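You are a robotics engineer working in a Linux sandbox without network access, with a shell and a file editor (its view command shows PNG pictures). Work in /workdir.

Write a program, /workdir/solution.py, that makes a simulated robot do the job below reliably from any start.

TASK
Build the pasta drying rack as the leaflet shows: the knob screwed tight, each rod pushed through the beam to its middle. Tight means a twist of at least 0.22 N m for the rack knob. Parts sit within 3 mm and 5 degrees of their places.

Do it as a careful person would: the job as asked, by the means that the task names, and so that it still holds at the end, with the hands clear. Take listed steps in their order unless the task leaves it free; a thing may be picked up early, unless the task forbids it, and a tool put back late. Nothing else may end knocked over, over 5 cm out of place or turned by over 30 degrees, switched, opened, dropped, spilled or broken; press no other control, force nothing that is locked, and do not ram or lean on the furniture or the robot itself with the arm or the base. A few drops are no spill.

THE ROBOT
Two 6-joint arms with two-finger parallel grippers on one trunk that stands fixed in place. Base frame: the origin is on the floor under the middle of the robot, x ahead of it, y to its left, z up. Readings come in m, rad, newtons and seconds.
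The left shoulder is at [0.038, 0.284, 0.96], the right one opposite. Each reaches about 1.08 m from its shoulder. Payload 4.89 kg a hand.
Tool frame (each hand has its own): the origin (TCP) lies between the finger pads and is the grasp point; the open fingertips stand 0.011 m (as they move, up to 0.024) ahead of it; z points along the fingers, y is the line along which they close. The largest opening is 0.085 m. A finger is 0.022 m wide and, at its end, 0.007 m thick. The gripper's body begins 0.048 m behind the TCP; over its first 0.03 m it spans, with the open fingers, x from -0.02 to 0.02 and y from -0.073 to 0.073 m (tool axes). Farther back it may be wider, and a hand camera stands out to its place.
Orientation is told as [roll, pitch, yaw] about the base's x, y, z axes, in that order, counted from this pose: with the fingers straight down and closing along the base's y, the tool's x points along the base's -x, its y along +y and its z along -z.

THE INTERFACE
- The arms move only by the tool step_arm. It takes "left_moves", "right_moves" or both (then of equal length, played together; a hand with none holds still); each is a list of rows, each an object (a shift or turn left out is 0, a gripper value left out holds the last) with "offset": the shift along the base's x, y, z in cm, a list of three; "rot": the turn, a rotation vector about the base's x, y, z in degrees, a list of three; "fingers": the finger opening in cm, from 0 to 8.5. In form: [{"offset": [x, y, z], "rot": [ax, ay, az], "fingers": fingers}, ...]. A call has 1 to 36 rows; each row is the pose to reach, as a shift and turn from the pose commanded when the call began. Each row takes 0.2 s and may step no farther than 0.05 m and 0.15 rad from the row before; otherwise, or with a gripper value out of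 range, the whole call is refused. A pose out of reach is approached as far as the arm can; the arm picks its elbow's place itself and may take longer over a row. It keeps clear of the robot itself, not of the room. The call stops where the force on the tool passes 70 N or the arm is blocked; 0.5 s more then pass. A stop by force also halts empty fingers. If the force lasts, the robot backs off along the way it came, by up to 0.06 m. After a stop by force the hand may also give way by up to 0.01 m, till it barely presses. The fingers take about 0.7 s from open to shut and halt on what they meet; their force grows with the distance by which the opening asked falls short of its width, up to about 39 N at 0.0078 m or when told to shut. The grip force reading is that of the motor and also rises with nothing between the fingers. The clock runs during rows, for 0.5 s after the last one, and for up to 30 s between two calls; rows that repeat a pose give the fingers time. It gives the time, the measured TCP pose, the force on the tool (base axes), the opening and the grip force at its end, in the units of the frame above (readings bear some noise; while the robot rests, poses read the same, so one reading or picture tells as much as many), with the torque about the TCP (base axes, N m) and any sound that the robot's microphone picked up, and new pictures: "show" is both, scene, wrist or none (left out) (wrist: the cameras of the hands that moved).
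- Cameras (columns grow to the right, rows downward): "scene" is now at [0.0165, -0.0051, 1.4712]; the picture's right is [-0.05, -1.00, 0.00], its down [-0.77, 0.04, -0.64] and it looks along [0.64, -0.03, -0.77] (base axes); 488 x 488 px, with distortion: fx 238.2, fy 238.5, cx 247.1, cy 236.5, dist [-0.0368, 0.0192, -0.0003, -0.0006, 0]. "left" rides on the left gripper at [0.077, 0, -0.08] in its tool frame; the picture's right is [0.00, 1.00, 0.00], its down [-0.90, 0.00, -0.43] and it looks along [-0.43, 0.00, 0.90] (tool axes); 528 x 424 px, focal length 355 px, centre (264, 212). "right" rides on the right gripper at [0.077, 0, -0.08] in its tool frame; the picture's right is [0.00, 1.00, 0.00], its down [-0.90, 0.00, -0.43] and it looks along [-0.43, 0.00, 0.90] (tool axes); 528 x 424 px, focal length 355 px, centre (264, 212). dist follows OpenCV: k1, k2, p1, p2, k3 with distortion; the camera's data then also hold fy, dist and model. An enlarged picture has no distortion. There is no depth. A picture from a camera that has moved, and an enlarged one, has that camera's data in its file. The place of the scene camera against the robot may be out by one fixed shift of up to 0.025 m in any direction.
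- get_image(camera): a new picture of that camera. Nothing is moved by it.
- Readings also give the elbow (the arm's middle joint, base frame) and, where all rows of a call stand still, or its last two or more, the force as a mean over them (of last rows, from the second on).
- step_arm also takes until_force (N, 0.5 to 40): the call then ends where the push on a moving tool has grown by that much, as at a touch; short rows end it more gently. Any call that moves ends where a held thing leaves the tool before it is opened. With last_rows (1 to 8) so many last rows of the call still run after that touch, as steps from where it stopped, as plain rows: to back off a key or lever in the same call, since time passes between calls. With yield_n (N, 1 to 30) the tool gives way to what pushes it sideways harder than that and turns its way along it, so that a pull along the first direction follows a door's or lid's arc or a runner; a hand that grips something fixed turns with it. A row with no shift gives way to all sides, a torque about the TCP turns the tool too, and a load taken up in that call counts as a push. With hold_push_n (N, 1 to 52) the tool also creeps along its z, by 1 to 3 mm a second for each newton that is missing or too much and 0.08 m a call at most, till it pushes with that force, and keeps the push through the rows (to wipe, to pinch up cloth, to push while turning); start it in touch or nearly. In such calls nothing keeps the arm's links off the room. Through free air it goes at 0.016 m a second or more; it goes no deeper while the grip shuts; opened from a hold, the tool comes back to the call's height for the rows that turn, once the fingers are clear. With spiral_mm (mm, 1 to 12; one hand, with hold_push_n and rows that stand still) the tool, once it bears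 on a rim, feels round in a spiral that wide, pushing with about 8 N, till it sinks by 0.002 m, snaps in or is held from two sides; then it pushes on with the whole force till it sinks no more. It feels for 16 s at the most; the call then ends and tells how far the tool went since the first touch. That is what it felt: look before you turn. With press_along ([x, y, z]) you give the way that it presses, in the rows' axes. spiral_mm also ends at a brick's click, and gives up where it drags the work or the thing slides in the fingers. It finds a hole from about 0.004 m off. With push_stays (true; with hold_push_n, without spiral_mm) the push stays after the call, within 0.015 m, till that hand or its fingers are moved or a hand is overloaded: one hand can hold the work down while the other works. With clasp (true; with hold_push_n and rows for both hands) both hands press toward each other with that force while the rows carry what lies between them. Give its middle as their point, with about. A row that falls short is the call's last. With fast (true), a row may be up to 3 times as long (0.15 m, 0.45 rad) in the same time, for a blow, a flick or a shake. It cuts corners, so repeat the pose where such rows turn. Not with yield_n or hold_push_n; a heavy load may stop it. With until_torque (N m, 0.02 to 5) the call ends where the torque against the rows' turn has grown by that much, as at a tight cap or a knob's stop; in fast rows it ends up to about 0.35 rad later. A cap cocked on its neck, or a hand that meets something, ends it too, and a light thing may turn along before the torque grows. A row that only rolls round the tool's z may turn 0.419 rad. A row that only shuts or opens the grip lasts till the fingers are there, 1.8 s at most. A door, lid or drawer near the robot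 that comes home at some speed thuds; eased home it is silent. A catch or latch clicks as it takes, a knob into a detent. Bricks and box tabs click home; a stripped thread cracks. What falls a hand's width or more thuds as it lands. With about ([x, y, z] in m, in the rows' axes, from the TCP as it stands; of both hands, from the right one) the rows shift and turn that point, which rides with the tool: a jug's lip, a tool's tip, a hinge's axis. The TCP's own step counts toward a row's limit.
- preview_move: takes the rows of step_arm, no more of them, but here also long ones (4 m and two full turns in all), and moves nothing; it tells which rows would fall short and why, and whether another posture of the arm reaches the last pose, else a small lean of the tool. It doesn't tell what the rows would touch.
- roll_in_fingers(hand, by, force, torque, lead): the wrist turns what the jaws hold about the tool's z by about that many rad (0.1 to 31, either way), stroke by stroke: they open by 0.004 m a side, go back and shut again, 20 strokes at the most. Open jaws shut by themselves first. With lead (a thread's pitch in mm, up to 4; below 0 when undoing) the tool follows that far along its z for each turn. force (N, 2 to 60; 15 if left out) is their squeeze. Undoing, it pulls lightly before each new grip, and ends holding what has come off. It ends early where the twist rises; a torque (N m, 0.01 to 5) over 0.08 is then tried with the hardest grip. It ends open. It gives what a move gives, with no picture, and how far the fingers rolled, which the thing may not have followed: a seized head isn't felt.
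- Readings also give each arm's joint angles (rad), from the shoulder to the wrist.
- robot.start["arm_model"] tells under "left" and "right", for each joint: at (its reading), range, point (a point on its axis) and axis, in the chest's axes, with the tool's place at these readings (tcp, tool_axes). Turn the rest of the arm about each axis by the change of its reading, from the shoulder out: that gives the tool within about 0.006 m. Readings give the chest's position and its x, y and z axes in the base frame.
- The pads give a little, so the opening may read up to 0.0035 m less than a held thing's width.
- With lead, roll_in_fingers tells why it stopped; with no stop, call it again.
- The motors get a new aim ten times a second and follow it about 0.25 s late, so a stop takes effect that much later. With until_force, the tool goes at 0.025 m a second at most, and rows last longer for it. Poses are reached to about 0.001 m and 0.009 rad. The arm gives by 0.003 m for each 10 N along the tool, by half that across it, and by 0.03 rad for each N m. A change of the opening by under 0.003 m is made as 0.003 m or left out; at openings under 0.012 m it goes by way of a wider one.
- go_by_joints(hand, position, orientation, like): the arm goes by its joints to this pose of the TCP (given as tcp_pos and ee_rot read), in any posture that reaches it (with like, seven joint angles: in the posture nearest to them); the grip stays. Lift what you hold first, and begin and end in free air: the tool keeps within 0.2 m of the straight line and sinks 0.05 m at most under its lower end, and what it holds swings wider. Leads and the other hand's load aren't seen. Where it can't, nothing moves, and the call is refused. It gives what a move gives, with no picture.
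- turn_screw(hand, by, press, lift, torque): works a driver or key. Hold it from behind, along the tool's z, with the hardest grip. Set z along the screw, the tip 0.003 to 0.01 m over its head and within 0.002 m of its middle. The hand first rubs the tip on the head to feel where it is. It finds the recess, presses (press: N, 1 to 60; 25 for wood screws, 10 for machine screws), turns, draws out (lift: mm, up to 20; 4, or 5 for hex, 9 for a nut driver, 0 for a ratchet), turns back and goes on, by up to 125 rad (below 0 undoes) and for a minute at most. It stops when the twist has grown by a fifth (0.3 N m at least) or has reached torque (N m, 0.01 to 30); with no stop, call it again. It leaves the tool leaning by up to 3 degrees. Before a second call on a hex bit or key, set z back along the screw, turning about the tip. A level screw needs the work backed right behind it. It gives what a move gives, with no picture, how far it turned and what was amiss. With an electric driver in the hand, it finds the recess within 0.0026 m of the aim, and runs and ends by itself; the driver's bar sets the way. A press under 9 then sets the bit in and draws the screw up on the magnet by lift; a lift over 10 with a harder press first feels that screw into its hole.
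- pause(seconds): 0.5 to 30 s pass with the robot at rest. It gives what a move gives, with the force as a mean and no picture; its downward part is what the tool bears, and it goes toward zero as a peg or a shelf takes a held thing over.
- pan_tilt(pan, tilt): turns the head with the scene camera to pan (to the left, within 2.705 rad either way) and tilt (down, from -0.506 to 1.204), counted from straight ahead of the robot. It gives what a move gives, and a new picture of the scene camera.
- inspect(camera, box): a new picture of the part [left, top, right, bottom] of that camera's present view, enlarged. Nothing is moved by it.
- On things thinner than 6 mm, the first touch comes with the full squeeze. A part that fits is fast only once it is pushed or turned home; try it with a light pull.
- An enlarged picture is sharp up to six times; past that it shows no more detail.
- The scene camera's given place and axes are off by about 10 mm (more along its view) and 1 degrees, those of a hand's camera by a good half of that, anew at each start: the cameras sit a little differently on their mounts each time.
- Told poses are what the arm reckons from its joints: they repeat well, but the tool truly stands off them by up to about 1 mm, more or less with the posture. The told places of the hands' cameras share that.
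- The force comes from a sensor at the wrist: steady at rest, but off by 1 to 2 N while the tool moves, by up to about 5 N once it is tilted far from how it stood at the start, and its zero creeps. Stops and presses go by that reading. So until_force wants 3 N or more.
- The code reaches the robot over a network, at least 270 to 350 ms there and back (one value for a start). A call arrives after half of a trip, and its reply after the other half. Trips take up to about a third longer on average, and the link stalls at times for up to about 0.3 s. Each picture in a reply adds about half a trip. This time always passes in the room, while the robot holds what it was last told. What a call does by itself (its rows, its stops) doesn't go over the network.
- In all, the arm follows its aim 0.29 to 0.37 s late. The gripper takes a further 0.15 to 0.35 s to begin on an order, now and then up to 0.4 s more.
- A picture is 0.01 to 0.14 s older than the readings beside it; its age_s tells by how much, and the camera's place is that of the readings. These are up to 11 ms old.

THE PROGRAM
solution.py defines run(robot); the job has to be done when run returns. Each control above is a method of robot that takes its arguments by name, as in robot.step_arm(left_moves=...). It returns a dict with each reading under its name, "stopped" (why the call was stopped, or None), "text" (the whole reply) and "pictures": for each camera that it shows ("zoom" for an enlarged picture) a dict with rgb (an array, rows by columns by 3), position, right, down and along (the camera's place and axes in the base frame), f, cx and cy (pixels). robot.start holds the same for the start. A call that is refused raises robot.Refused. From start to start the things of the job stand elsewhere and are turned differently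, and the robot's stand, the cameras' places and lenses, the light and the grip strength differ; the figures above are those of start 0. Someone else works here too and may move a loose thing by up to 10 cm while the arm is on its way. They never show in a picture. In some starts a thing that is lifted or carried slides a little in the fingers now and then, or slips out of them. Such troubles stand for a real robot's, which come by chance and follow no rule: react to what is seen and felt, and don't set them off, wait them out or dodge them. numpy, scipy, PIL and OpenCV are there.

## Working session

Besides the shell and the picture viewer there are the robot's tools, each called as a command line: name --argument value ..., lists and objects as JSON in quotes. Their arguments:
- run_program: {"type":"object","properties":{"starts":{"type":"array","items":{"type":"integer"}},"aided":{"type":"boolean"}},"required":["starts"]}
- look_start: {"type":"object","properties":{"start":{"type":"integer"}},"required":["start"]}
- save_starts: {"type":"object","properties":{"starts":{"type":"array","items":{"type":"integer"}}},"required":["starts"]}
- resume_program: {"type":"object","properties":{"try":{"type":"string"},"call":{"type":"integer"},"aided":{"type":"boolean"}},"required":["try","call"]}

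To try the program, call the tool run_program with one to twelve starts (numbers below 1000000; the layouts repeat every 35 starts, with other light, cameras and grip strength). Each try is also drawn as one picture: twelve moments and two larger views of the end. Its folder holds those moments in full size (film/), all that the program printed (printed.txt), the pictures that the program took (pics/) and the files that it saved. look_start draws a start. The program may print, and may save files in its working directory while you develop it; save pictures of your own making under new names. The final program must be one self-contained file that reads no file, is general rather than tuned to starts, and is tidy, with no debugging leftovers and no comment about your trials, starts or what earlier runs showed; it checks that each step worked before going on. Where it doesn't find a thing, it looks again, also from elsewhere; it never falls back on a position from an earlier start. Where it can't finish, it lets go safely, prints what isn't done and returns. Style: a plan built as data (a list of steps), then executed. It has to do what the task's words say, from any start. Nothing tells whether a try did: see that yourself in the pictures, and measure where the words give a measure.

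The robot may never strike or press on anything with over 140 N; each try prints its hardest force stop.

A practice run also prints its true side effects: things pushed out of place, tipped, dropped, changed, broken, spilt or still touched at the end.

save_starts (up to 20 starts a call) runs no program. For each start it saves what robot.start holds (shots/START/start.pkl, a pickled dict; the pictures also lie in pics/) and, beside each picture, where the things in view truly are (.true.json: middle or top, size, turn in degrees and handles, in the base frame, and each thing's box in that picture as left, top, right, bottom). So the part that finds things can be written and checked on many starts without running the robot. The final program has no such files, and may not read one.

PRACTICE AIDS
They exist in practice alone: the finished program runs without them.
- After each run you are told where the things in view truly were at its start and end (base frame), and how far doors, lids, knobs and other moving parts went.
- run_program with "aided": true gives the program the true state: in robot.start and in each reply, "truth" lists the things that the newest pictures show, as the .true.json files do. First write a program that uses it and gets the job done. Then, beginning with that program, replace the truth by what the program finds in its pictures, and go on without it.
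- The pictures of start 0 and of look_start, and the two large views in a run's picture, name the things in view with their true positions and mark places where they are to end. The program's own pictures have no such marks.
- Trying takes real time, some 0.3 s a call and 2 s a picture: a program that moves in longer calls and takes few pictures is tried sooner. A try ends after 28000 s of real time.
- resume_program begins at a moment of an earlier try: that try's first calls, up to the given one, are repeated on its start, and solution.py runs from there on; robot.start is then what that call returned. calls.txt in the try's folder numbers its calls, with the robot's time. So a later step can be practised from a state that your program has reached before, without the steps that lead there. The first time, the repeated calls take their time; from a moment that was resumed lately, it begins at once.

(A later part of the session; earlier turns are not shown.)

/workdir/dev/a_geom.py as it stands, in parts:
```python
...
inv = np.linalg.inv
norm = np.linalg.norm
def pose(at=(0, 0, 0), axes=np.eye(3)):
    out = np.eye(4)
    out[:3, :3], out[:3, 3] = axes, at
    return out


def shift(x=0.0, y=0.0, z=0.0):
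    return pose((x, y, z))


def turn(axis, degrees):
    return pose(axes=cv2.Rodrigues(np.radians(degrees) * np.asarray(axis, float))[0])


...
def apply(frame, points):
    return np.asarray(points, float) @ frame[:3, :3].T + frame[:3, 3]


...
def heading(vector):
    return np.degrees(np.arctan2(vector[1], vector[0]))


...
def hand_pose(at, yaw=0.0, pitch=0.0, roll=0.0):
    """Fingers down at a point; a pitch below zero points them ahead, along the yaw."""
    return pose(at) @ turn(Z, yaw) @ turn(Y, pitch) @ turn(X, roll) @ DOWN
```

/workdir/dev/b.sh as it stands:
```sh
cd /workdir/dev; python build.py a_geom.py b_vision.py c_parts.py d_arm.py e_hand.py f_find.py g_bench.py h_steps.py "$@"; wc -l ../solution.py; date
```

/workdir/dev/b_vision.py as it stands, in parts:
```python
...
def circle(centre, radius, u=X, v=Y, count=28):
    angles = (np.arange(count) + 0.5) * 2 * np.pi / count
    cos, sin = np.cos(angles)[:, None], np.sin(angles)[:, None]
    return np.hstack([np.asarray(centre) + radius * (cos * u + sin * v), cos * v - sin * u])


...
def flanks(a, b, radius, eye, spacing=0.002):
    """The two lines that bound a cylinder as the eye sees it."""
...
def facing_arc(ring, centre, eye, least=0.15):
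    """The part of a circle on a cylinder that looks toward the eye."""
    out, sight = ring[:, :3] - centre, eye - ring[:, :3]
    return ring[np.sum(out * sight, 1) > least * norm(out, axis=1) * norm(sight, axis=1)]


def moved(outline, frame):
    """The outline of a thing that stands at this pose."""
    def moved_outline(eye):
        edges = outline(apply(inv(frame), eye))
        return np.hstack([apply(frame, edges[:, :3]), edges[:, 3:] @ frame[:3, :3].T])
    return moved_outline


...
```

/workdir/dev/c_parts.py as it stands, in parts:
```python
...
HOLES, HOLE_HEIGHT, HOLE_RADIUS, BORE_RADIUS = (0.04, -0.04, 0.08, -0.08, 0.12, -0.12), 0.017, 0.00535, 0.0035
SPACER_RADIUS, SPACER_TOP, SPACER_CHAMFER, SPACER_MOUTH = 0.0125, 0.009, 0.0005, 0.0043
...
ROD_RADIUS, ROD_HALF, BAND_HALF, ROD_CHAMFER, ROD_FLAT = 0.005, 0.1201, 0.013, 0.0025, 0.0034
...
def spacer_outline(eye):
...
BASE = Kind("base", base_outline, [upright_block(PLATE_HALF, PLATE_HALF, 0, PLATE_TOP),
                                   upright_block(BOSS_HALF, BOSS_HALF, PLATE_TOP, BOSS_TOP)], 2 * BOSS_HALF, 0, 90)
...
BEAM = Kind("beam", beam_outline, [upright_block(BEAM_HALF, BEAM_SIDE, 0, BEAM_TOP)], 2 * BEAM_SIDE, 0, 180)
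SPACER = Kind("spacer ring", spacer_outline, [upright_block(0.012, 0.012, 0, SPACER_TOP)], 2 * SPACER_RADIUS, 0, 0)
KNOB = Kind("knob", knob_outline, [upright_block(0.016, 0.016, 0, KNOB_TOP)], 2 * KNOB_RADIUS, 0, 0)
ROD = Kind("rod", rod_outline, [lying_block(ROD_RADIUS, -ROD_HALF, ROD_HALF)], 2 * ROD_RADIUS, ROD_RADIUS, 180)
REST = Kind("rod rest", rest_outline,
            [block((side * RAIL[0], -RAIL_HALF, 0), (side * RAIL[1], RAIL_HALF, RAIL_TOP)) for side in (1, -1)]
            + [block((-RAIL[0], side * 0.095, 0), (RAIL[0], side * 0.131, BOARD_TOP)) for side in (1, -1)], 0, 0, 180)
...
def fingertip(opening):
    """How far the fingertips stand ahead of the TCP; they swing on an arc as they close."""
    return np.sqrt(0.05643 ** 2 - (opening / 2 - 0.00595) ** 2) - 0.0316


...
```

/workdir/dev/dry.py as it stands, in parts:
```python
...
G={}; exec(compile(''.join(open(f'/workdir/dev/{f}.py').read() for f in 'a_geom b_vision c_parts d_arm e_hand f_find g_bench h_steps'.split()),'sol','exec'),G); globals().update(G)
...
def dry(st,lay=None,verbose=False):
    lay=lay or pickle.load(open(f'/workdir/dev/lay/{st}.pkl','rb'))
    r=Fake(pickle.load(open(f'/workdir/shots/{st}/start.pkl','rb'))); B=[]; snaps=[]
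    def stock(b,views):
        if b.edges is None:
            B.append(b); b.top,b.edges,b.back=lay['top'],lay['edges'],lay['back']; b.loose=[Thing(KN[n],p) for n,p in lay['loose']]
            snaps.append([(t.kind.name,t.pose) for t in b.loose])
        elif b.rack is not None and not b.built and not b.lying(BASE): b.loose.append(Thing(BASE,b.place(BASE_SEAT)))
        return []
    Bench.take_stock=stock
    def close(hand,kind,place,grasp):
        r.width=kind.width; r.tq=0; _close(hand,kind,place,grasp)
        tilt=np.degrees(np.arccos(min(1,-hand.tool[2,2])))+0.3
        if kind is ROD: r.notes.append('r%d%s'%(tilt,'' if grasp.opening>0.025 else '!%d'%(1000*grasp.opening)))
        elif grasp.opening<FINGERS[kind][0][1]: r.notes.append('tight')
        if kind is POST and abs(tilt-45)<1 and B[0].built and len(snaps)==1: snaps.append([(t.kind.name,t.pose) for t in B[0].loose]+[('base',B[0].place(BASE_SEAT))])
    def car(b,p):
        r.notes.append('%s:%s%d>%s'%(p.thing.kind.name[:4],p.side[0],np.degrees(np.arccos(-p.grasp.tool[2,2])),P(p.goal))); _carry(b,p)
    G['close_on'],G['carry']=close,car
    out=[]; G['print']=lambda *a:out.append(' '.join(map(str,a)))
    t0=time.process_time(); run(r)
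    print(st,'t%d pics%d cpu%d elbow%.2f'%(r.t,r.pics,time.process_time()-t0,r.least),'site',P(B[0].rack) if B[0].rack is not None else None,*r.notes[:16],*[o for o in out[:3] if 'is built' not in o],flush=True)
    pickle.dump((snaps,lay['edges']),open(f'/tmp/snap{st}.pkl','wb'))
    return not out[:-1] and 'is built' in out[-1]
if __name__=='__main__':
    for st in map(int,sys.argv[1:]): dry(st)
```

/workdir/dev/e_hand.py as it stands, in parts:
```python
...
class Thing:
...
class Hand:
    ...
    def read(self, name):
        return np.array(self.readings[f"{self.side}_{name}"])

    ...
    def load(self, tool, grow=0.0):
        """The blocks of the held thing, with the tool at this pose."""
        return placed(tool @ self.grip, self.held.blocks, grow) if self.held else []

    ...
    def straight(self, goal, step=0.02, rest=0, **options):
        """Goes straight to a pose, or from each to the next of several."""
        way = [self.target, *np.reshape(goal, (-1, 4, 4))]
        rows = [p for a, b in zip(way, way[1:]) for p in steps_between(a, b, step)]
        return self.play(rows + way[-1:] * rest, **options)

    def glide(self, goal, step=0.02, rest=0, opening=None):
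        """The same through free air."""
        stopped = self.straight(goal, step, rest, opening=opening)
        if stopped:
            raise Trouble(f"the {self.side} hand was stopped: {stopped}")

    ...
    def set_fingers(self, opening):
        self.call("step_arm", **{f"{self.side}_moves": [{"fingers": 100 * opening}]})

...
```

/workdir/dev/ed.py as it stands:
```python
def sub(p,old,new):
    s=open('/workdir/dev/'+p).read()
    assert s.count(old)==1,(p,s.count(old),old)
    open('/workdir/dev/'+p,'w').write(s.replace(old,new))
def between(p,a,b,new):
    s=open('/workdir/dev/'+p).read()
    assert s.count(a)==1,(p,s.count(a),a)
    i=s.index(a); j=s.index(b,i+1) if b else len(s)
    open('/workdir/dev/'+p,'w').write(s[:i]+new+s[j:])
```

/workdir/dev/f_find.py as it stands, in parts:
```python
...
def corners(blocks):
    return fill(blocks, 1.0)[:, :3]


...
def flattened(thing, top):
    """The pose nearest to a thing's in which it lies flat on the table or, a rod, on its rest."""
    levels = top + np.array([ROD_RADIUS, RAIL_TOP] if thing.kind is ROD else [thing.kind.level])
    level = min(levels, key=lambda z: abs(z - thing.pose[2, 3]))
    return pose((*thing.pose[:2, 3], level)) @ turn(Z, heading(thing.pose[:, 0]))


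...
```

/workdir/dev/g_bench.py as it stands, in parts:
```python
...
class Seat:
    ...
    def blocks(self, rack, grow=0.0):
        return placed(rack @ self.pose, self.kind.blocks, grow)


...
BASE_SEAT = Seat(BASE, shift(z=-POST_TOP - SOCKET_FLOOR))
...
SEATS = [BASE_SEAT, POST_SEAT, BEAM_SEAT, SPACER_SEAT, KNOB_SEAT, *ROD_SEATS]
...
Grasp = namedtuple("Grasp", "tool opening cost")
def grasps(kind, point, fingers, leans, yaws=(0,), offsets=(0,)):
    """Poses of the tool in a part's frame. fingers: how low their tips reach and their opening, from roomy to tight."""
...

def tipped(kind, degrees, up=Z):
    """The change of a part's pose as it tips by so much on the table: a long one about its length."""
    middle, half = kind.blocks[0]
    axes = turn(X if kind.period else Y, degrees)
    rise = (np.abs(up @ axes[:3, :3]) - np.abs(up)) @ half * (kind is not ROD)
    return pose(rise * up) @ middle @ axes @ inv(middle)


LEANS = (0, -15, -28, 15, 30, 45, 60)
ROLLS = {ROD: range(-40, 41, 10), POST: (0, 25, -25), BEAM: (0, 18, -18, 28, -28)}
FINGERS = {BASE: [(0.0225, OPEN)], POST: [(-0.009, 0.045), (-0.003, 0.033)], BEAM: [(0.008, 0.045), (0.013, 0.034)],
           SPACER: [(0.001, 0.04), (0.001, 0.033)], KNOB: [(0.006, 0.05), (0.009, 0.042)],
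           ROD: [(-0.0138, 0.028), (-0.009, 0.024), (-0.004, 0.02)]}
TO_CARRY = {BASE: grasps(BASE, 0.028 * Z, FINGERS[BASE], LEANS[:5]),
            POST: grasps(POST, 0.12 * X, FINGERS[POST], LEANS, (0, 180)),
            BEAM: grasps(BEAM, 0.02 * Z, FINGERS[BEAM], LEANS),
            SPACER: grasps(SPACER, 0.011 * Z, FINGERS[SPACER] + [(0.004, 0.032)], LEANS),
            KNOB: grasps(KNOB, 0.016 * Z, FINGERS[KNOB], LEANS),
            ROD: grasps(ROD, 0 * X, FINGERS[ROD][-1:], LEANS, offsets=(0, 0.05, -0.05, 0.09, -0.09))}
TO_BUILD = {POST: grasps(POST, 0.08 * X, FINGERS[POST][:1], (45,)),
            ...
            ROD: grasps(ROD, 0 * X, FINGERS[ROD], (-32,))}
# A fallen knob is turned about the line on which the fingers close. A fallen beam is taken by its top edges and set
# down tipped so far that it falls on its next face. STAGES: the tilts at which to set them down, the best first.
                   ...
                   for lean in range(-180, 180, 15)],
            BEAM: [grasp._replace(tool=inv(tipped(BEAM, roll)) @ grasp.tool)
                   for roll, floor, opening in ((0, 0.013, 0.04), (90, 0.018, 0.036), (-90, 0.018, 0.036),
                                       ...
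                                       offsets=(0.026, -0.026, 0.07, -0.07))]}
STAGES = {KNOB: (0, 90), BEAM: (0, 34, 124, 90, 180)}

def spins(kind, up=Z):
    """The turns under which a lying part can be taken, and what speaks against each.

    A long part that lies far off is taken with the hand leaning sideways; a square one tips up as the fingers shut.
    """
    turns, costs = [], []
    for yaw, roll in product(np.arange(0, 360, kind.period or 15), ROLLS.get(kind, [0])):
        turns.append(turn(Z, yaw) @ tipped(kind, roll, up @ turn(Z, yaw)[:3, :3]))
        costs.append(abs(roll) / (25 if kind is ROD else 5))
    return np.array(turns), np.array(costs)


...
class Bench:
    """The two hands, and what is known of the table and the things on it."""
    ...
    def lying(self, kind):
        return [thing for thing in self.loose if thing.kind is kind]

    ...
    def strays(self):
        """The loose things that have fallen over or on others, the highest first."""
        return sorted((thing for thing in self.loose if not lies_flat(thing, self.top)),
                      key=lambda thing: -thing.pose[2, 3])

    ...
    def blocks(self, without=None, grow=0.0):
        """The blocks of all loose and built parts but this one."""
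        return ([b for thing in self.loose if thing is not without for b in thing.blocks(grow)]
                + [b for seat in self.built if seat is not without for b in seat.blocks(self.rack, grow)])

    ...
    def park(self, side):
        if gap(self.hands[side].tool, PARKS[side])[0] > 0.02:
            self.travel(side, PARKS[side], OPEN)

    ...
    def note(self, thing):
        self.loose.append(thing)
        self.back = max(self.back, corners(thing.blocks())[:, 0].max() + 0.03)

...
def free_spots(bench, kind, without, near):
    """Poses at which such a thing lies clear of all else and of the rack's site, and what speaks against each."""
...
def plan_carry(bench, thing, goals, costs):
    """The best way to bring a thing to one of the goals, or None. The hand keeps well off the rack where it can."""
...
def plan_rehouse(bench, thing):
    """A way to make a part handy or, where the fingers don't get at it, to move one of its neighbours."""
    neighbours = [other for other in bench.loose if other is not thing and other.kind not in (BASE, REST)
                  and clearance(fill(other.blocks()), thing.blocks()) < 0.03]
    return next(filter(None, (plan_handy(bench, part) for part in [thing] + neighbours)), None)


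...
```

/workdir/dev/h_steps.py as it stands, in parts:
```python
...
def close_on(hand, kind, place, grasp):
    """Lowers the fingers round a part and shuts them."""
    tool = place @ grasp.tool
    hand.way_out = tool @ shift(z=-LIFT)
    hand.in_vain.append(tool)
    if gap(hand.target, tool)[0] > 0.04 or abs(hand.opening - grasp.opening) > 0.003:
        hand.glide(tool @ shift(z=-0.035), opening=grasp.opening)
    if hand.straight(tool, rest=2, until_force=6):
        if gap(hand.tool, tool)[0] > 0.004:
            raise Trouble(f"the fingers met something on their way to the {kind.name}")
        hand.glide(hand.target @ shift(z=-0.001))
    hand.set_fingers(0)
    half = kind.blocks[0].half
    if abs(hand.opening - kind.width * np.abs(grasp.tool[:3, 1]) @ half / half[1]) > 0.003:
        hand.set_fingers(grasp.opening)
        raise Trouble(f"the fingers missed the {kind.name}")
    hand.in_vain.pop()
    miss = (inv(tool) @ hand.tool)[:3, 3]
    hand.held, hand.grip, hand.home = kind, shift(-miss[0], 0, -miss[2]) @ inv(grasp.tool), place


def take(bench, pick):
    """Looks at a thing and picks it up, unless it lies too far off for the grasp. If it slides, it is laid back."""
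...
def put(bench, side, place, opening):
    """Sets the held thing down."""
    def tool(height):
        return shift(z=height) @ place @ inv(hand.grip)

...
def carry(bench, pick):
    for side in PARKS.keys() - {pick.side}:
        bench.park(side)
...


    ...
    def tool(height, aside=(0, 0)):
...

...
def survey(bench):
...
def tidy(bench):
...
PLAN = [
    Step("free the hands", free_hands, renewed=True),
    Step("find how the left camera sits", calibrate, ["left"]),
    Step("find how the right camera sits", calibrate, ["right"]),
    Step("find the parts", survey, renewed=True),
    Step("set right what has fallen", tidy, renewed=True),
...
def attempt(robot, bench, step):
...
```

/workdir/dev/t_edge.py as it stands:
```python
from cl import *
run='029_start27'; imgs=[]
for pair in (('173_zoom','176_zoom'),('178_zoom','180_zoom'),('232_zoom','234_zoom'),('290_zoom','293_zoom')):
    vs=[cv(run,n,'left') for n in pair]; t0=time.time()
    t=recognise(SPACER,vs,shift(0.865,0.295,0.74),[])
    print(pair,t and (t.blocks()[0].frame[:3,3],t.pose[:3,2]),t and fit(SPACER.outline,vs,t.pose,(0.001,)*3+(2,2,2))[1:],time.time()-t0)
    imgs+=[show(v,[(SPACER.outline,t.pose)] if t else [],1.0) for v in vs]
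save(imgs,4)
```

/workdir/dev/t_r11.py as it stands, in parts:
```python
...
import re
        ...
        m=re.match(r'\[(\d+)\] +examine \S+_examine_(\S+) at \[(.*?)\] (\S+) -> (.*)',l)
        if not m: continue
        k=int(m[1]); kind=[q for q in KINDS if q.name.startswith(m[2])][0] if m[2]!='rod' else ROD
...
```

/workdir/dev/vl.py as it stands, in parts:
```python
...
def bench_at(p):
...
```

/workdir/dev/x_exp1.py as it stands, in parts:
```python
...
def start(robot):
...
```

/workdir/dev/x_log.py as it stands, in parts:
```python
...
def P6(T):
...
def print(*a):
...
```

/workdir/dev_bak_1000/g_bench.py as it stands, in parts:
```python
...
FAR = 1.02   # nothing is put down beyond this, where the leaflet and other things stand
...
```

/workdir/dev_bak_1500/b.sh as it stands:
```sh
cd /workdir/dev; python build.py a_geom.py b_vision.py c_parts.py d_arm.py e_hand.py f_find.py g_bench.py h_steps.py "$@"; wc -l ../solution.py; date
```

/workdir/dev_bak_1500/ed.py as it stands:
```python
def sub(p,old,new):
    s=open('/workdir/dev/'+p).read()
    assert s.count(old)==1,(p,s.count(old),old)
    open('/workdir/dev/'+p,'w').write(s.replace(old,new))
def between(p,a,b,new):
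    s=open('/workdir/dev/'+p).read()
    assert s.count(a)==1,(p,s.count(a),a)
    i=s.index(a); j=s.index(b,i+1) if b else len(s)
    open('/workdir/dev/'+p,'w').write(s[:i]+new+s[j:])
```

View /workdir/pics/m.png

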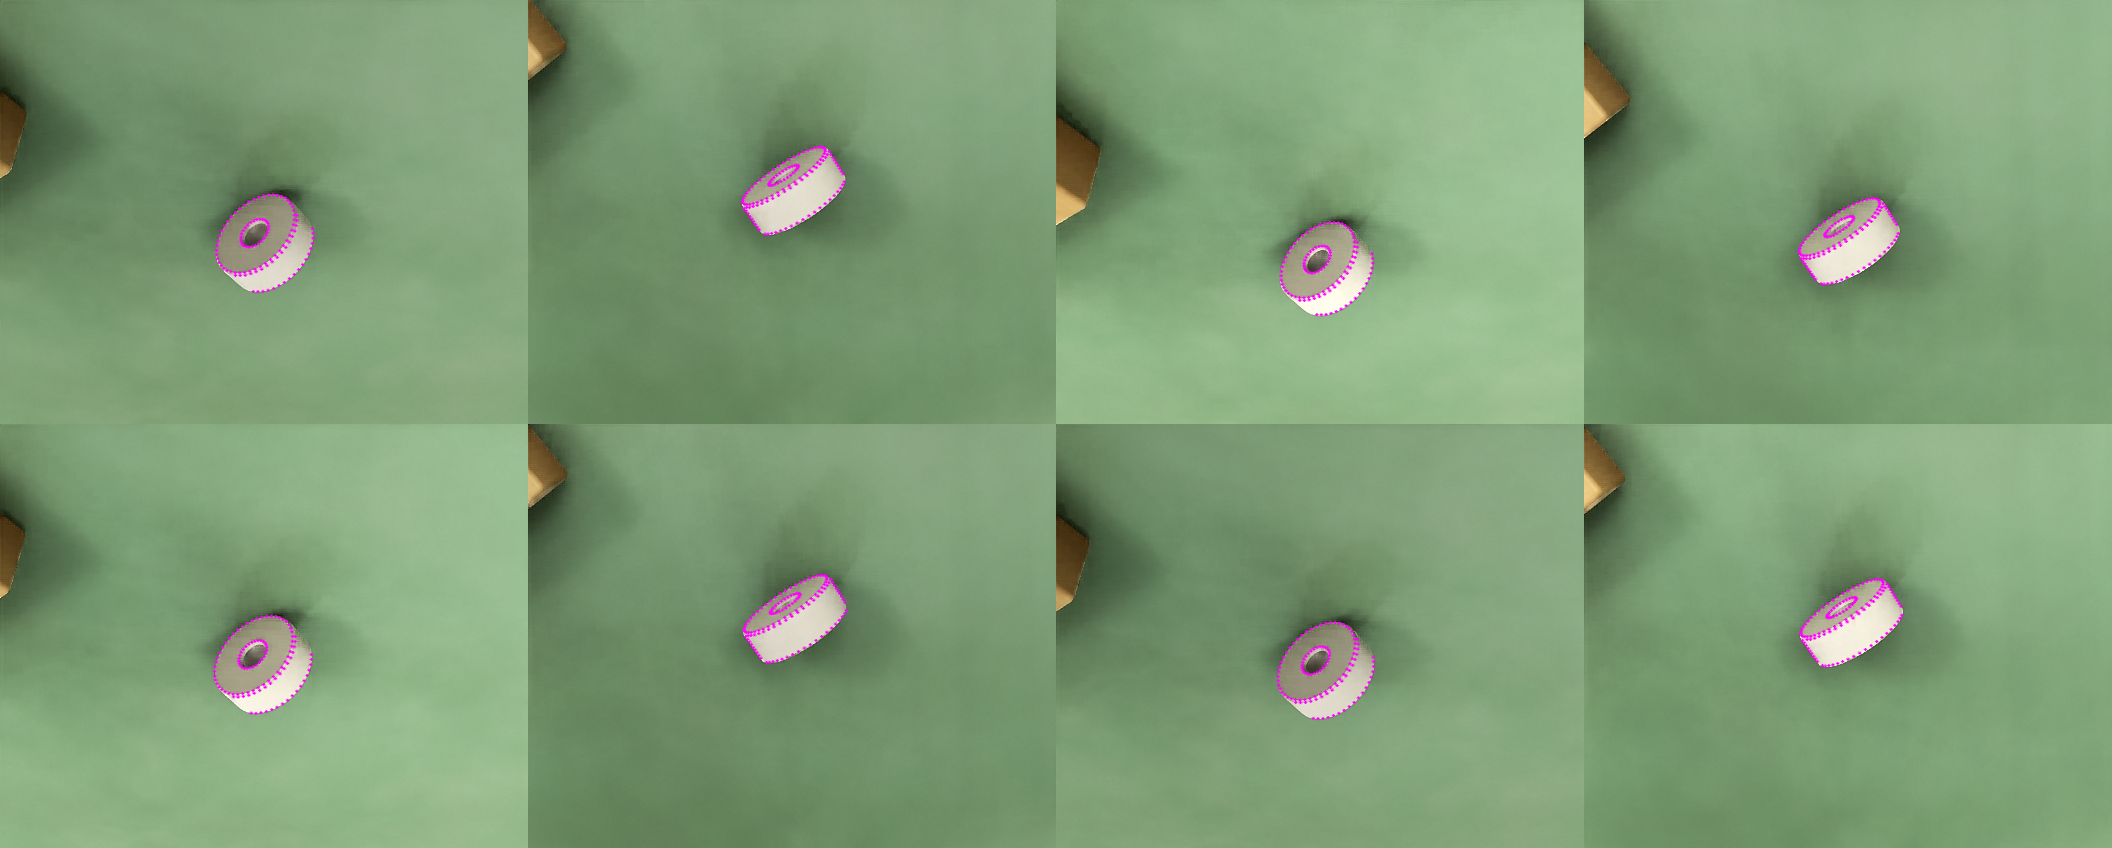

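```bash
cd /workdir/dev; export OMP_NUM_THREADS=1 OPENBLAS_NUM_THREADS=1; cat > /tmp/fix.py <<'E'
import sys; sys.path.insert(0,'/workdir/dev')
from ed import *
between('c_parts.py','def spacer_outline(eye):','def knob_outline','''def spacer_outline(eye):
    steepness = eye[2] / norm(eye)
    if steepness < 0:
        return moved(spacer_outline, shift(z=SPACER_TOP) @ turn(X, 180))(eye)
    bottom, rim = (circle(z * Z, SPACER_RADIUS, count=48) for z in (SPACER_CHAMFER, SPACER_TOP - SPACER_CHAMFER))
    out = [facing_arc(bottom, SPACER_CHAMFER * Z, eye, 0.25)]
    if steepness > 0.7:   # from above, the chamfers don't stand out from the face
        return np.vstack(out + [rim, circle((SPACER_TOP + BORE_RADIUS - SPACER_MOUTH) * Z, BORE_RADIUS)])
    near_rim = [facing_arc(rim, SPACER_TOP * Z, eye, 0.25)]
    face = [circle(SPACER_TOP * Z, SPACER_MOUTH), circle(SPACER_TOP * Z, SPACER_RADIUS - SPACER_CHAMFER, count=48)]
    if steepness > 0.55:
        return np.vstack(out + near_rim + face)
    out.append(flanks(0 * Z, SPACER_TOP * Z, SPACER_RADIUS, eye, 0.001))
    return np.vstack(out + (face if steepness > 0.2 else near_rim))


''')
E
python /tmp/fix.py; python t_edge.py; grep -l "examine_spacer" ../runs/*/log.txt; sed -i 's/^        if not m: continue/        if not m or not m[2].startswith(os.environ.get("K","")): continue/' t_r11.py; K=spacer timeout 500 python t_r11.py $(grep -l "examine_spacer" ../runs/02[5-8]*/log.txt | cut -d/ -f3)
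```

```text
('173_zoom', '176_zoom') (array([0.859, 0.289, 0.752]), array([ 0.854,  0.521, -0.002])) (np.float32(0.84934026), np.float64(0.8981527692009168), 225) 3.929150104522705
('178_zoom', '180_zoom') (array([0.859, 0.29 , 0.751]), array([ 0.851,  0.524, -0.004])) (np.float32(0.869943), np.float64(0.8798228607550171), 225) 3.8567087650299072
('232_zoom', '234_zoom') (array([0.859, 0.29 , 0.752]), array([ 0.856,  0.518, -0.001])) (np.float32(0.862325), np.float64(0.8567538205314249), 224) 3.7753748893737793
('290_zoom', '293_zoom') (array([0.859, 0.289, 0.751]), array([ 0.854,  0.52 , -0.   ])) (np.float32(0.8682157), np.float64(0.8866776677333682), 224) 3.9136340618133545
../runs/025_start12/log.txt
../runs/026_start2/log.txt
../runs/026_start5/log.txt
../runs/027_start85/log.txt
../runs/027_start86/log.txt
025_start12 139 spacer ring 0.759 0.059 1.008 -15 | old None | new None 4s
025_start12 144 spacer ring 0.843 0.179 0.744 0 | old [0.8437, 0.1802, 0.7432]), ' | new (array([0.844, 0.18 , 0.743]), array([-0.006, -0.007,  1.   ])) 4s
026_start2 194 spacer ring 0.822 0.153 1.009 -15 | old None | new None 4s
026_start2 202 spacer ring 1.131 0.011 0.744 0 | old None | new None 4s
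026_start2 209 spacer ring 0.876 0.165 0.744 0 | old [0.8773, 0.165 , 0.764 ]), ' | new (array([0.877, 0.165, 0.764]), array([0.001, 0.004, 1.   ])) 3s
026_start2 221 spacer ring 0.822 0.153 1.009 -15 | old None | new None 4s
026_start2 229 spacer ring 1.127 0.026 0.744 0 | old None | new None 4s
026_start2 236 spacer ring 0.877 0.165 0.744 -1 | old [0.8774, 0.1649, 0.7639]), ' | new (array([0.877, 0.165, 0.764]), array([-0.005, -0.   ,  1.   ])) 3s
026_start2 248 spacer ring 0.822 0.153 1.009 -15 | old None | new None 4s
026_start2 254 spacer ring 1.114 0.119 0.744 0 | old None | new None 4s
026_start2 259 spacer ring 0.877 0.165 0.744 -7 | old [0.8774, 0.1651, 0.7641]), ' | new (array([0.877, 0.165, 0.764]), array([0.   , 0.003, 1.   ])) 3s
026_start2 271 spacer ring 0.822 0.153 1.009 -15 | old None | new None 4s
026_start2 279 spacer ring  1.131 -0.     0.744 0 | old None | new None 4s
026_start2 286 spacer ring 0.877 0.165 0.744 -5 | old [0.8775, 0.165 , 0.7639]), ' | new (array([0.877, 0.165, 0.764]), array([-0.004,  0.006,  1.   ])) 4s
026_start2 298 spacer ring 0.822 0.153 1.009 -15 | old None | new None 4s
026_start2 305 spacer ring 1.114 0.119 0.744 0 | old None | new None 4s
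026_start2 310 spacer ring 0.877 0.165 0.744 -15 | old [0.8772, 0.165 , 0.764 ]), ' | new (array([0.877, 0.165, 0.764]), array([0.003, 0.007, 1.   ])) 3s
026_start2 322 spacer ring 0.822 0.153 1.009 -15 | old None | new None 4s
026_start2 330 spacer ring  1.131 -0.     0.744 0 | old None | new None 4s
026_start2 337 spacer ring 0.877 0.165 0.744 -7 | old [0.8773, 0.1652, 0.7642]), ' | new (array([0.877, 0.165, 0.764]), array([-0.   ,  0.002,  1.   ])) 4s
026_start2 349 spacer ring 0.822 0.153 1.009 -15 | old None | new None 4s
026_start2 355 spacer ring 1.113 0.118 0.744 0 | old None | new None 4s
026_start2 360 spacer ring 0.877 0.165 0.744 -15 | old [0.8774, 0.1653, 0.7641]), ' | new (array([0.877, 0.165, 0.764]), array([-0.001,  0.006,  1.   ])) 4s
026_start5 209 spacer ring 0.758 0.061 1.009 -16 | old None | new None 4s
026_start5 213 spacer ring 0.701 0.348 0.743 0 | old [0.7022, 0.3479, 0.7434]), ' | new (array([0.702, 0.348, 0.743]), array([0.005, 0.005, 1.   ])) 4s
027_start85 145 spacer ring 0.76  0.06  1.009 -15 | old None | new None 4s
027_start85 149 spacer ring 0.764 0.274 0.743 0 | old [0.7643, 0.2736, 0.7441]), ' | new (array([0.764, 0.274, 0.744]), array([0.001, 0.008, 1.   ])) 4s
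027_start86 145 spacer ring 0.82  0.15  1.009 -13 | old None | new None 4s
027_start86 149 spacer ring 1.04  0.396 0.744 0 | old [1.0409, 0.3965, 0.7436]), ' | new (array([1.041, 0.396, 0.744]), array([0.005, 0.   , 1.   ])) 4s
```

```bash
cd /workdir/dev; export OMP_NUM_THREADS=1 OPENBLAS_NUM_THREADS=1; cat > /tmp/fix.py <<'E'
import sys; sys.path.insert(0,'/workdir/dev')
from ed import *
sub('g_bench.py','ROLLS = {ROD: range(-40, 41, 10),','ROLLS = {ROD: range(-40, 41, 5),')
sub('g_bench.py','''           ROD: [(-0.0138, 0.028), (-0.009, 0.024), (-0.004, 0.02)]}
''','''           ROD: [(-0.0138, 0.028), (-0.009, 0.024), (-0.004, 0.02)]}
FINGERTIPS = [(-0.004, 0.02), (-0.002, 0.016), (0, 0.016), (0.002, 0.016)]   # on a rod, for a hand that leans sideways
''')
sub('g_bench.py','grasps(ROD, 0 * X, FINGERS[ROD][-1:], LEANS, offsets=(0, 0.05, -0.05, 0.09, -0.09))}','grasps(ROD, 0 * X, FINGERTIPS, LEANS, offsets=(0, 0.05, -0.05, 0.1, -0.1))}')
between('g_bench.py','# A fallen knob is turned','            BEAM: [grasp._replace','''# A fallen knob or spacer is turned about the line on which the fingers close, a fallen beam is taken by its top edges.
# Spacer and beam may be set down tipped so far that they fall on the next face. STAGES: these tilts, the best first.
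TO_RIGHT = {KNOB: all_round(KNOB, 0.0145, 0.006), SPACER: all_round(SPACER, SPACER_TOP / 2, 0.005) + TO_CARRY[SPACER],
''')
sub('g_bench.py','STAGES = {KNOB: (0, 90), BEAM','STAGES = {KNOB: (0, 90), SPACER: (0, 40, 140), BEAM')
sub('g_bench.py','''def tipped(kind, degrees, up=Z):''','''def all_round(kind, height, beyond):
    """Grasps on a round part from all sides, with the fingertips so far beyond this height on its axis."""
    return [Grasp(hand_pose(height * Z, 0, lean) @ shift(z=beyond - fingertip(kind.width)), kind.width + 0.012, 0)
            for lean in range(-180, 180, 15)]


def tipped(kind, degrees, up=Z):''')
sub('g_bench.py','''        costs.append(abs(roll) / (25 if kind is ROD else 5))''','''        costs.append(abs(roll) / (25 if kind is ROD else 5) if kind.period else 10 * abs(up @ turns[-1][:3, 1]))''')
E
python /tmp/fix.py; cat t_r10.py; cat > t_far2.py <<'E'
from vl import *
b=bench_at(sorted(glob.glob('/workdir/runs/027_start39/ck*.pkl'))[-1].split('runs/')[1])
b.built=SEATS[:-1]; print(b.rack[:3,3],heading(b.rack[:,0]))
rest=Thing(REST,shift(0.879,-0.303,b.top)@turn(Z,92))
def desc(p):
    T=p.thing.pose@p.spin@p.grasp.tool
    return '%s cost %.1f roll %d tilt %d at %s open %d low %.1f -> %s %d'%(p.side,p.cost,np.degrees(np.arcsin(T[2,1])),np.degrees(np.arccos(-T[2,2])),np.round(T[:2,3],2),1000*p.grasp.opening,1000*(apply(T,[[0,s*0.0118,fingertip(0.01)] for s in(1,-1)])[:,2].min()-b.top),np.round(p.goal[:2,3],2),heading(p.goal[:,0]))
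for x,y,h in ((1.082,-0.288,80),(1.04,-0.3,90),(1.06,-0.3,90),(1.08,-0.3,90),(1.10,-0.3,90),(1.08,-0.45,100),(1.06,-0.15,90),(1.0,-0.55,90)):
    t=Thing(ROD,shift(x,y,b.top+0.005)@turn(Z,h)); b.loose=[rest]; b.back=1.06; b.note(t); t0=time.time()
    p=plan_rehouse(b,t); print(x,y,h,p and desc(p),'%.0fs'%(time.time()-t0),flush=True)
E
python t_far2.py
```

```text
from vl import *
rng=np.random.default_rng(int(sys.argv[2]))
b0=sys.argv[1]
for trial in range(int(sys.argv[3])):
    b=bench_at(b0)
    b.loose=[t for t in b.loose if t.kind is REST or t.pose[2,3]>b.top+0.011]
    k=rng.integers(0,6); b.built=SEATS[:5+k]; seat=SEATS[5+k]
    rods=b.lying(ROD); 
    for t in rods[5-k:]: b.loose.remove(t)
    while True:
        p=pose((rng.uniform(0.68,1.0),b.rack[1,3]+rng.uniform(-0.35,0.25),b.top+ROD_RADIUS))@turn(Z,rng.uniform(0,180))
        t=Thing(ROD,p)
        if clearance(fill(t.blocks()),b.blocks())>0.001 and b.inside(corners(t.blocks()))>-0.03: break
    b.note(t); t0=time.time(); out=[]
    for hop in range(4):
        if plan_fetch(b,seat): out.append('OK'); break
        pick=plan_rehouse(b,t)
        if not pick: out.append('STUCK'); break
        out.append('%s %s->(%.2f %.2f %d)'%(pick.side,'' if pick.thing is t else 'other',*pick.goal[:2,3],heading(pick.goal[:,0]))); pick.thing.pose=pick.goal
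    else: out.append('LOOP')
    print(k,'(%.2f %.2f %d)'%(*p[:2,3],heading(p[:,0])),*out,'%.0fs'%(time.time()-t0),flush=True)Traceback (most recent call last):
  File "/workdir/dev/t_far2.py", line 2, in <module>
    b=bench_at(sorted(glob.glob('/workdir/runs/027_start39/ck*.pkl'))[-1].split('runs/')[1])
               ~~~~~~~~~~~~~~~~~~~~~~~~~~~~~~~~~~~~~~~~~~~~~~~~~~~~~~^^^^
IndexError: list index out of range
```

```bash
cd /workdir/dev; export OMP_NUM_THREADS=1 OPENBLAS_NUM_THREADS=1; ls -d ../runs/027*; sed -i 's/027_start39/027_start70/' t_far2.py;  python t_far2.py
```

```text
../runs/027_start70
../runs/027_start71
../runs/027_start73
../runs/027_start76
../runs/027_start78
../runs/027_start81
../runs/027_start83
../runs/027_start84
../runs/027_start85
../runs/027_start86
../runs/027_start88
../runs/027_start89
[0.762 0.057 0.979] -45.61823809394927
1.082 -0.288 80 right cost 8.5 roll -25 tilt 36 at [ 1.07 -0.3 ] open 16 low 3.0 -> [ 0.89 -0.45] 0 2s
1.04 -0.3 90 right cost 4.9 roll 20 tilt 19 at [ 1.03 -0.3 ] open 16 low -1.4 -> [ 0.89 -0.45] 0 2s
1.06 -0.3 90 right cost 7.2 roll 25 tilt 25 at [ 1.05 -0.3 ] open 16 low -0.4 -> [ 0.89 -0.45] 0 2s
1.08 -0.3 90 right cost 9.4 roll 35 tilt 35 at [ 1.06 -0.3 ] open 16 low -0.5 -> [ 0.89 -0.45] 0 2s
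1.1 -0.3 90 right cost 9.9 roll 35 tilt 35 at [ 1.08 -0.3 ] open 16 low -0.5 -> [ 0.89 -0.45] 0 1s
1.08 -0.45 100 right cost 7.6 roll 25 tilt 28 at [ 1.07 -0.45] open 16 low 1.3 -> [ 0.89 -0.51] -15 2s
1.06 -0.15 90 right cost 10.5 roll -35 tilt 37 at [ 1.04 -0.16] open 16 low 1.1 -> [ 0.89 -0.45] 0 2s
1.0 -0.55 90 right cost 3.7 roll 14 tilt 14 at [ 0.99 -0.55] open 16 low -0.5 -> [ 0.89 -0.54] -15 2s
```

```bash
cd /workdir/dev; export OMP_NUM_THREADS=1 OPENBLAS_NUM_THREADS=1; cat > /tmp/fix.py <<'E'
import sys; sys.path.insert(0,'/workdir/dev')
from ed import *
sub('h_steps.py','''        hand.glide(hand.target @ shift(z=-0.001))
    hand.set_fingers(0)
''','''        hand.glide(hand.target @ shift(z=-0.001))
    if grasp.opening == PINCHING:
        hand.straight(shift(z=-0.004) @ hand.target, 0.001, rest=1, until_force=3)
    hand.set_fingers(0)
''')
sub('g_bench.py','''FINGERTIPS = [(-0.004, 0.02), (-0.002, 0.016), (0, 0.016), (0.002, 0.016)]   # on a rod, for a hand that leans sideways
''','''PINCHING = 0.016   # the opening of a hand that leans sideways at a rod: its lower fingertip then rests on the table
''')
sub('g_bench.py','grasps(ROD, 0 * X, FINGERTIPS, LEANS, offsets=(0, 0.05, -0.05, 0.1, -0.1))}','''grasps(ROD, 0 * X, FINGERS[ROD][-1:] + [(floor, PINCHING) for floor in (-0.002, 0, 0.002)], LEANS,
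                        offsets=(0, 0.05, -0.05, 0.1, -0.1))}''')
E
python /tmp/fix.py; cat > x_far.py <<'E'


# ---- dev: experiments on the fingertip pinch and on the ring on its edge
def run(robot):
    key = int(abs(robot.start['left_tcp_pos'][0] * 1e4 + robot.start['right_tcp_pos'][1] * 1e5))
    rng = np.random.default_rng(key)
    bench = Bench(robot)
    for step in PLAN[1:6]:
        if not attempt(robot, bench, step): return
    bench.rack = bench.lying(BASE)[0].pose @ inv(BASE_SEAT.pose)
    def guarded(title, f, *a):
        try:
            f(*a); return True
        except (Trouble, robot.Refused) as t:
            print(title, 'TROUBLE', t)
        except Exception as e:
            import traceback; print(title, traceback.format_exc())
        for k in (0, 3, 4): attempt(robot, bench, PLAN[k])
        return False
    def desc(p):
        T = p.thing.pose @ p.spin @ p.grasp.tool
        return '%s roll %d tilt %d at %s open %d off %d' % (p.side, round(np.degrees(np.arcsin(T[2, 1]))), np.degrees(np.arccos(-T[2, 2])), np.round(T[:2, 3], 3), 1000 * p.grasp.opening, 1000 * p.grasp.tool[0, 3])
    def low_rod():
        return min(bench.lying(ROD), key=lambda t: t.pose[2, 3] + 0.01 * t.pose[0, 3])
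    def down():
        t = low_rod(); spots, costs = free_spots(bench, ROD, t, t.pose[:3, 3])
        costs = costs + 10 * np.abs(spots[:, 0, 0]) + 30 * np.maximum(0.72 - spots[:, 0, 3], 0)
        carry(bench, plan_carry(bench, t, spots, costs))
    rolls, usual = ROLLS[ROD], TO_CARRY[ROD]
    def pinch(roll, lean, off):
        t = low_rod()
        ROLLS[ROD] = [roll, -roll]
        TO_CARRY[ROD] = grasps(ROD, 0 * X, [(f, PINCHING) for f in (-0.002, 0, 0.002)], [lean, -lean] if lean < 29 else [lean], offsets=(off, -off))
        goals = np.array([t.pose @ turn(Z, y) for y in (0, 180)])
        p = plan_carry(bench, t, goals, np.zeros(2))
        ROLLS[ROD], TO_CARRY[ROD] = rolls, usual
        if not p: print('pinch', roll, lean, off, 'no plan'); return
        print('pinch', roll, lean, off, desc(p))
        if take(bench, p):
            h = bench.hands[p.side]; print('   held', round(h.opening, 4), P6(p.grasp.tool @ h.grip))
            h.glide(shift(-0.08, 0, 0.05) @ h.target); put(bench, p.side, p.goal, 0.024); print('   OK')
        else: print('   not taken')
    def far():
        t = max(bench.lying(ROD), key=lambda t: t.pose[0, 3]); (rest,) = bench.lying(REST)
        x = max(corners(rest.blocks())[:, 0].max() + 0.025, rng.uniform(1.02, 1.06))
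        if x > 1.07: print('far: no room'); return
        place = shift(x, rest.pose[1, 3], bench.top + ROD_RADIUS + 0.004) @ turn(Z, 90 + rng.uniform(-4, 4))
        bench.back = x + 0.04
        goals = np.array([place @ turn(Z, y) @ turn(X, r) for y in (0, 180) for r in range(-40, 41, 5)])
        TO_CARRY[ROD] = usual[:5]
        p = plan_carry(bench, t, goals, np.abs(goals[:, 2, 1]))
        TO_CARRY[ROD] = usual
        if not p: print('far: no plan'); return
        carry(bench, p); bench.loose.pop(); bench.back = FAR + 0.04
        survey(bench)
        t = max(bench.lying(ROD), key=lambda t: t.pose[0, 3]); print('far rod at', np.round(t.pose[:3, 3], 3), round(heading(t.pose[:, 0])))
        for _ in range(2):
            p = plan_rehouse(bench, t)
            if not p: print('   no way'); return
            print('   ', desc(p))
            if take(bench, p):
                h = bench.hands[p.side]; print('   held', round(h.opening, 4), P6(p.grasp.tool @ h.grip))
                put(bench, p.side, p.goal, p.grasp.opening); print('   OK'); return
    def edge():
        (t,) = bench.lying(SPACER); spots, costs = free_spots(bench, SPACER, t, t.pose[:3, 3] + np.r_[rng.uniform(-0.1, 0.1, 2), 0])
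        goals = np.vstack([spots @ tipped(SPACER, d) for d in (90, -90)])
        p = plan_carry(bench, t, goals, np.tile(costs, 2) + rng.uniform(0, 3, len(goals)))
        if not p: print('edge: no plan'); return
        carry(bench, p); survey(bench)
        (t,) = bench.lying(SPACER); print('ring at', np.round(t.pose[:3, 3], 3), np.round(t.pose[:3, 2], 2))
        for k in range(4):
            if tidy(bench): print('   flat after', k); return
        print('   NOT flat')
    mode = key % 3
    print('mode', mode)
    if mode < 2:
        guarded('far', far)
        guarded('down', down)
        for roll in rng.permutation([20, 25, 30, 35])[:4]:
            guarded('pinch', pinch, int(roll), int(rng.choice([0, 0, 15, 30, 45])), float(rng.choice([0, 0.1])))
    else:
        for _ in range(2): guarded('edge', edge)
    park(bench)
E
sh b.sh x_log.py x_far.py; python - <<'E'
import pickle,glob
for s in range(20):
    try: r=pickle.load(open(f'/workdir/shots/{s}/start.pkl','rb'))
    except: continue
    print(s,int(abs(r['left_tcp_pos'][0] * 1e4 + r['right_tcp_pos'][1] * 1e5))%3,end='; ')
E
```

```text
2372 ../solution.py
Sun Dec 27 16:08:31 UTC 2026
0 0; 1 2; 2 1; 3 1; 4 2; 5 1; 6 2; 7 2; 8 1; 9 2; 10 0; 11 1; 12 2; 13 1; 14 2; 15 1; 16 0; 17 2; 18 1; 19 0; 
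```

```bash
cd /workdir/dev; export OMP_NUM_THREADS=1 OPENBLAS_NUM_THREADS=1; cat > t_dryx.py <<'E'
import sys; sys.argv,starts=sys.argv[:1],sys.argv[1:]
exec(open('dry.py').read().replace("if __name__=='__main__':","if 0:").replace("G['print']=lambda *a:out.append(' '.join(map(str,a)))","out.append('is built')"))
G['P6']=lambda T:'%s'%np.round(T[:3,3]*1000,1)
exec(open('x_far.py').read().replace('bench.loose.pop();','').replace("survey(bench)","pass"),G); run=G['run']
G['survey']=lambda b:[setattr(t,'pose',flattened(t,b.top)) for t in b.strays()]
for st in starts: dry(int(st))
E
python t_dryx.py 0 1 2 3 4 2>&1 | cut -c1-220
```

```text
mode 0
far: no room
pinch 30 45 0.1 right roll -30 tilt 52 at [ 0.723 -0.315] open 16 off -74
   held 0.01 [0.  0.  3.5]
   OK
pinch 35 45 0.0 right roll -35 tilt 54 at [ 0.724 -0.415] open 16 off 25
   held 0.01 [0.  0.  3.3]
   OK
pinch 25 15 0.1 right roll 25 tilt 28 at [ 0.699 -0.497] open 16 off 106
   held 0.01 [-0.   0.   3.6]
   OK
pinch 20 45 0.1 right roll -20 tilt 48 at [ 0.717 -0.311] open 16 off -78
   held 0.01 [-0.   0.   3.8]
   OK
0 t200 pics27 cpu3 elbow0.61 site (0.76 -0.09 69) rod:r0>(0.71 -0.39 -89) r0!20 r52!16 r54!16 r29!16 r48!16
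mode 2
ring at [0.744 0.3   0.751] [-1.  0.  0.]
   flat after 1
ring at [0.744 0.3   0.751] [-1.  0.  0.]
   flat after 1
1 t173 pics24 cpu5 elbow0.46 site (0.90 -0.13 7) spac:l45>(0.74 0.30 0) spac:l45>(0.77 0.30 59) spac:l45>(0.74 0.30 0) spac:l45>(0.77 0.30 59)
mode 1
far rod at [ 1.026 -0.395  0.747] -92
    right roll 20 tilt 19 at [ 1.019 -0.395] open 20 off 0
   held 0.01 [0. 0. 0.]
   OK
pinch 25 0 0.0 left roll 25 tilt 25 at [ 0.73 -0.09] open 16 off 0
   held 0.01 [0.  0.  3.6]
   OK
pinch 35 45 0.1 right roll 35 tilt 54 at [ 0.726 -0.015] open 16 off -74
   held 0.01 [0.  0.  3.3]
   OK
pinch 20 15 0.0 right roll -20 tilt 24 at [ 0.732 -0.096] open 16 off -6
   held 0.01 [-0.   0.   3.8]
   OK
pinch 30 45 0.1 right roll -30 tilt 52 at [0.727 0.035] open 16 off 125
   held 0.01 [0.  0.  3.5]
   OK
2 t282 pics33 cpu9 elbow0.58 site (0.98 -0.13 0) rod:r0>(1.03 -0.39 -91) r0!20 r20!20 rod:r0>(0.74 -0.09 89) r0!20 r25!16 r54!16 r25!16 r52!16
mode 1
far rod at [ 1.024 -0.355  0.746] -88
    right roll 20 tilt 19 at [ 1.017 -0.355] open 20 off 0
   held 0.01 [-0.  0.  0.]
   OK
pinch 25 0 0.1 right roll 25 tilt 25 at [ 0.67 -0.58] open 16 off 100
   held 0.01 [0.  0.  3.6]
   OK
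pinch 20 0 0.0 right roll 20 tilt 19 at [ 0.672 -0.48 ] open 16 off 0
   held 0.01 [-0.   0.   3.8]
   OK
pinch 35 0 0.1 right roll 35 tilt 35 at [ 0.665 -0.58 ] open 16 off 100
   held 0.01 [0.  0.  3.3]
   OK
pinch 30 30 0.1 right roll 30 tilt 41 at [ 0.666 -0.596] open 16 off 115
   held 0.01 [-0.   0.   3.5]
   OK
3 t241 pics33 cpu8 elbow0.61 site (0.82 -0.02 84) rod:r0>(1.02 -0.36 -87) r5!20 r20!20 rod:r0>(0.68 -0.48 -89) r0!20 r25!16 r20!16 r35!16 r41!16
mode 2
ring at [0.708 0.176 0.749] [0.5  0.87 0.  ]
   flat after 1
ring at [0.744 0.212 0.749] [-0.87 -0.5   0.  ]
   flat after 1
4 t175 pics24 cpu5 elbow0.61 site (0.80 -0.14 74) spac:l14>(0.71 0.18 59) spac:l14>(0.71 0.18 0) tight spac:l27>(0.74 0.21 -150) spac:l27>(0.74 0.21 0)
```

```bash
cd /workdir/dev; export OMP_NUM_THREADS=1 OPENBLAS_NUM_THREADS=1; cat > /tmp/fix.py <<'E'
import sys; sys.path.insert(0,'/workdir/dev')
from ed import *
sub('x_far.py',"rng.uniform(1.02, 1.06))","rng.uniform(1.04, 1.075))")
sub('x_far.py',"if x > 1.07:","if x > 1.085:")
sub('x_far.py',"        for _ in range(2): guarded('edge', edge)","""        guarded('edge', edge)
        TO_RIGHT[SPACER] = all_round(SPACER, SPACER_TOP / 2, 0.005)
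        guarded('edge', edge)""")
E
python /tmp/fix.py; python t_dryx.py 5 6 8 10 11 13 2>&1 | grep -v -E "held|OK|pinch" | cut -c1-220; sh b.sh x_log.py x_far.py
```

```text
mode 1
far rod at [ 1.074 -0.366  0.746] -87
   no way
down Traceback (most recent call last):
  File "<string>", line 13, in guarded
  File "<string>", line 28, in down
  File "<string>", line 61, in car
AttributeError: 'NoneType' object has no attribute 'thing'

set right what has fallen: neither hand gets at the fallen rod
5 t116 pics18 cpu7 elbow0.35 site (0.90 -0.06 84) rod:r0>(1.07 -0.37 -87) r0!20
mode 2
ring at [0.952 0.296 0.75 ] [-0.5   0.87  0.  ]
   flat after 1
ring at [0.984 0.298 0.75 ] [-0.87  0.5   0.  ]
   flat after 1
6 t186 pics24 cpu3 elbow0.61 site (0.85 -0.06 48) spac:l45>(0.95 0.30 -59) spac:l45>(0.95 0.30 119) spac:l45>(0.98 0.30 -29) spac:l75>(0.98 0.30 119) tight
mode 1
far rod at [ 1.056 -0.365  0.747] -90
   no way
down Traceback (most recent call last):
  File "<string>", line 13, in guarded
  File "<string>", line 28, in down
  File "<string>", line 61, in car
AttributeError: 'NoneType' object has no attribute 'thing'

set right what has fallen: neither hand gets at the fallen rod
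8 t109 pics18 cpu7 elbow0.54 site (0.82 -0.03 7) rod:r0>(1.06 -0.36 -89) r0!20
mode 0
far rod at [ 1.07  -0.295  0.75 ] -89
   no way
down Traceback (most recent call last):
  File "<string>", line 13, in guarded
  File "<string>", line 28, in down
  File "<string>", line 61, in car
AttributeError: 'NoneType' object has no attribute 'thing'

set right what has fallen: neither hand gets at the fallen rod
10 t109 pics18 cpu7 elbow0.37 site (0.88 -0.00 52) rod:r0>(1.07 -0.29 -88) r5!20
mode 1
far rod at [ 1.05  -0.307  0.748] -90
    right roll 45 tilt 45 at [ 1.031 -0.306] open 16 off 0
11 t254 pics33 cpu9 elbow0.55 site (0.79 -0.00 63) rod:r0>(1.05 -0.31 -90) r15!20 r45!16 rod:r0>(0.71 -0.45 -89) r0!20 r35!16 r30!16 r25!16 r25!16
mode 1
far rod at [ 1.05  -0.364  0.748] -93
    right roll 50 tilt 50 at [ 1.03  -0.363] open 16 off 0
13 t294 pics33 cpu9 elbow0.59 site (0.89 -0.08 81) rod:r0>(1.05 -0.36 -92) r0!20 r50!16 rod:r0>(0.74 -0.09 89) r0!20 r37!16 r30!16 r50!16 r20!16
2374 ../solution.py
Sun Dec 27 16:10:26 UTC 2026
```

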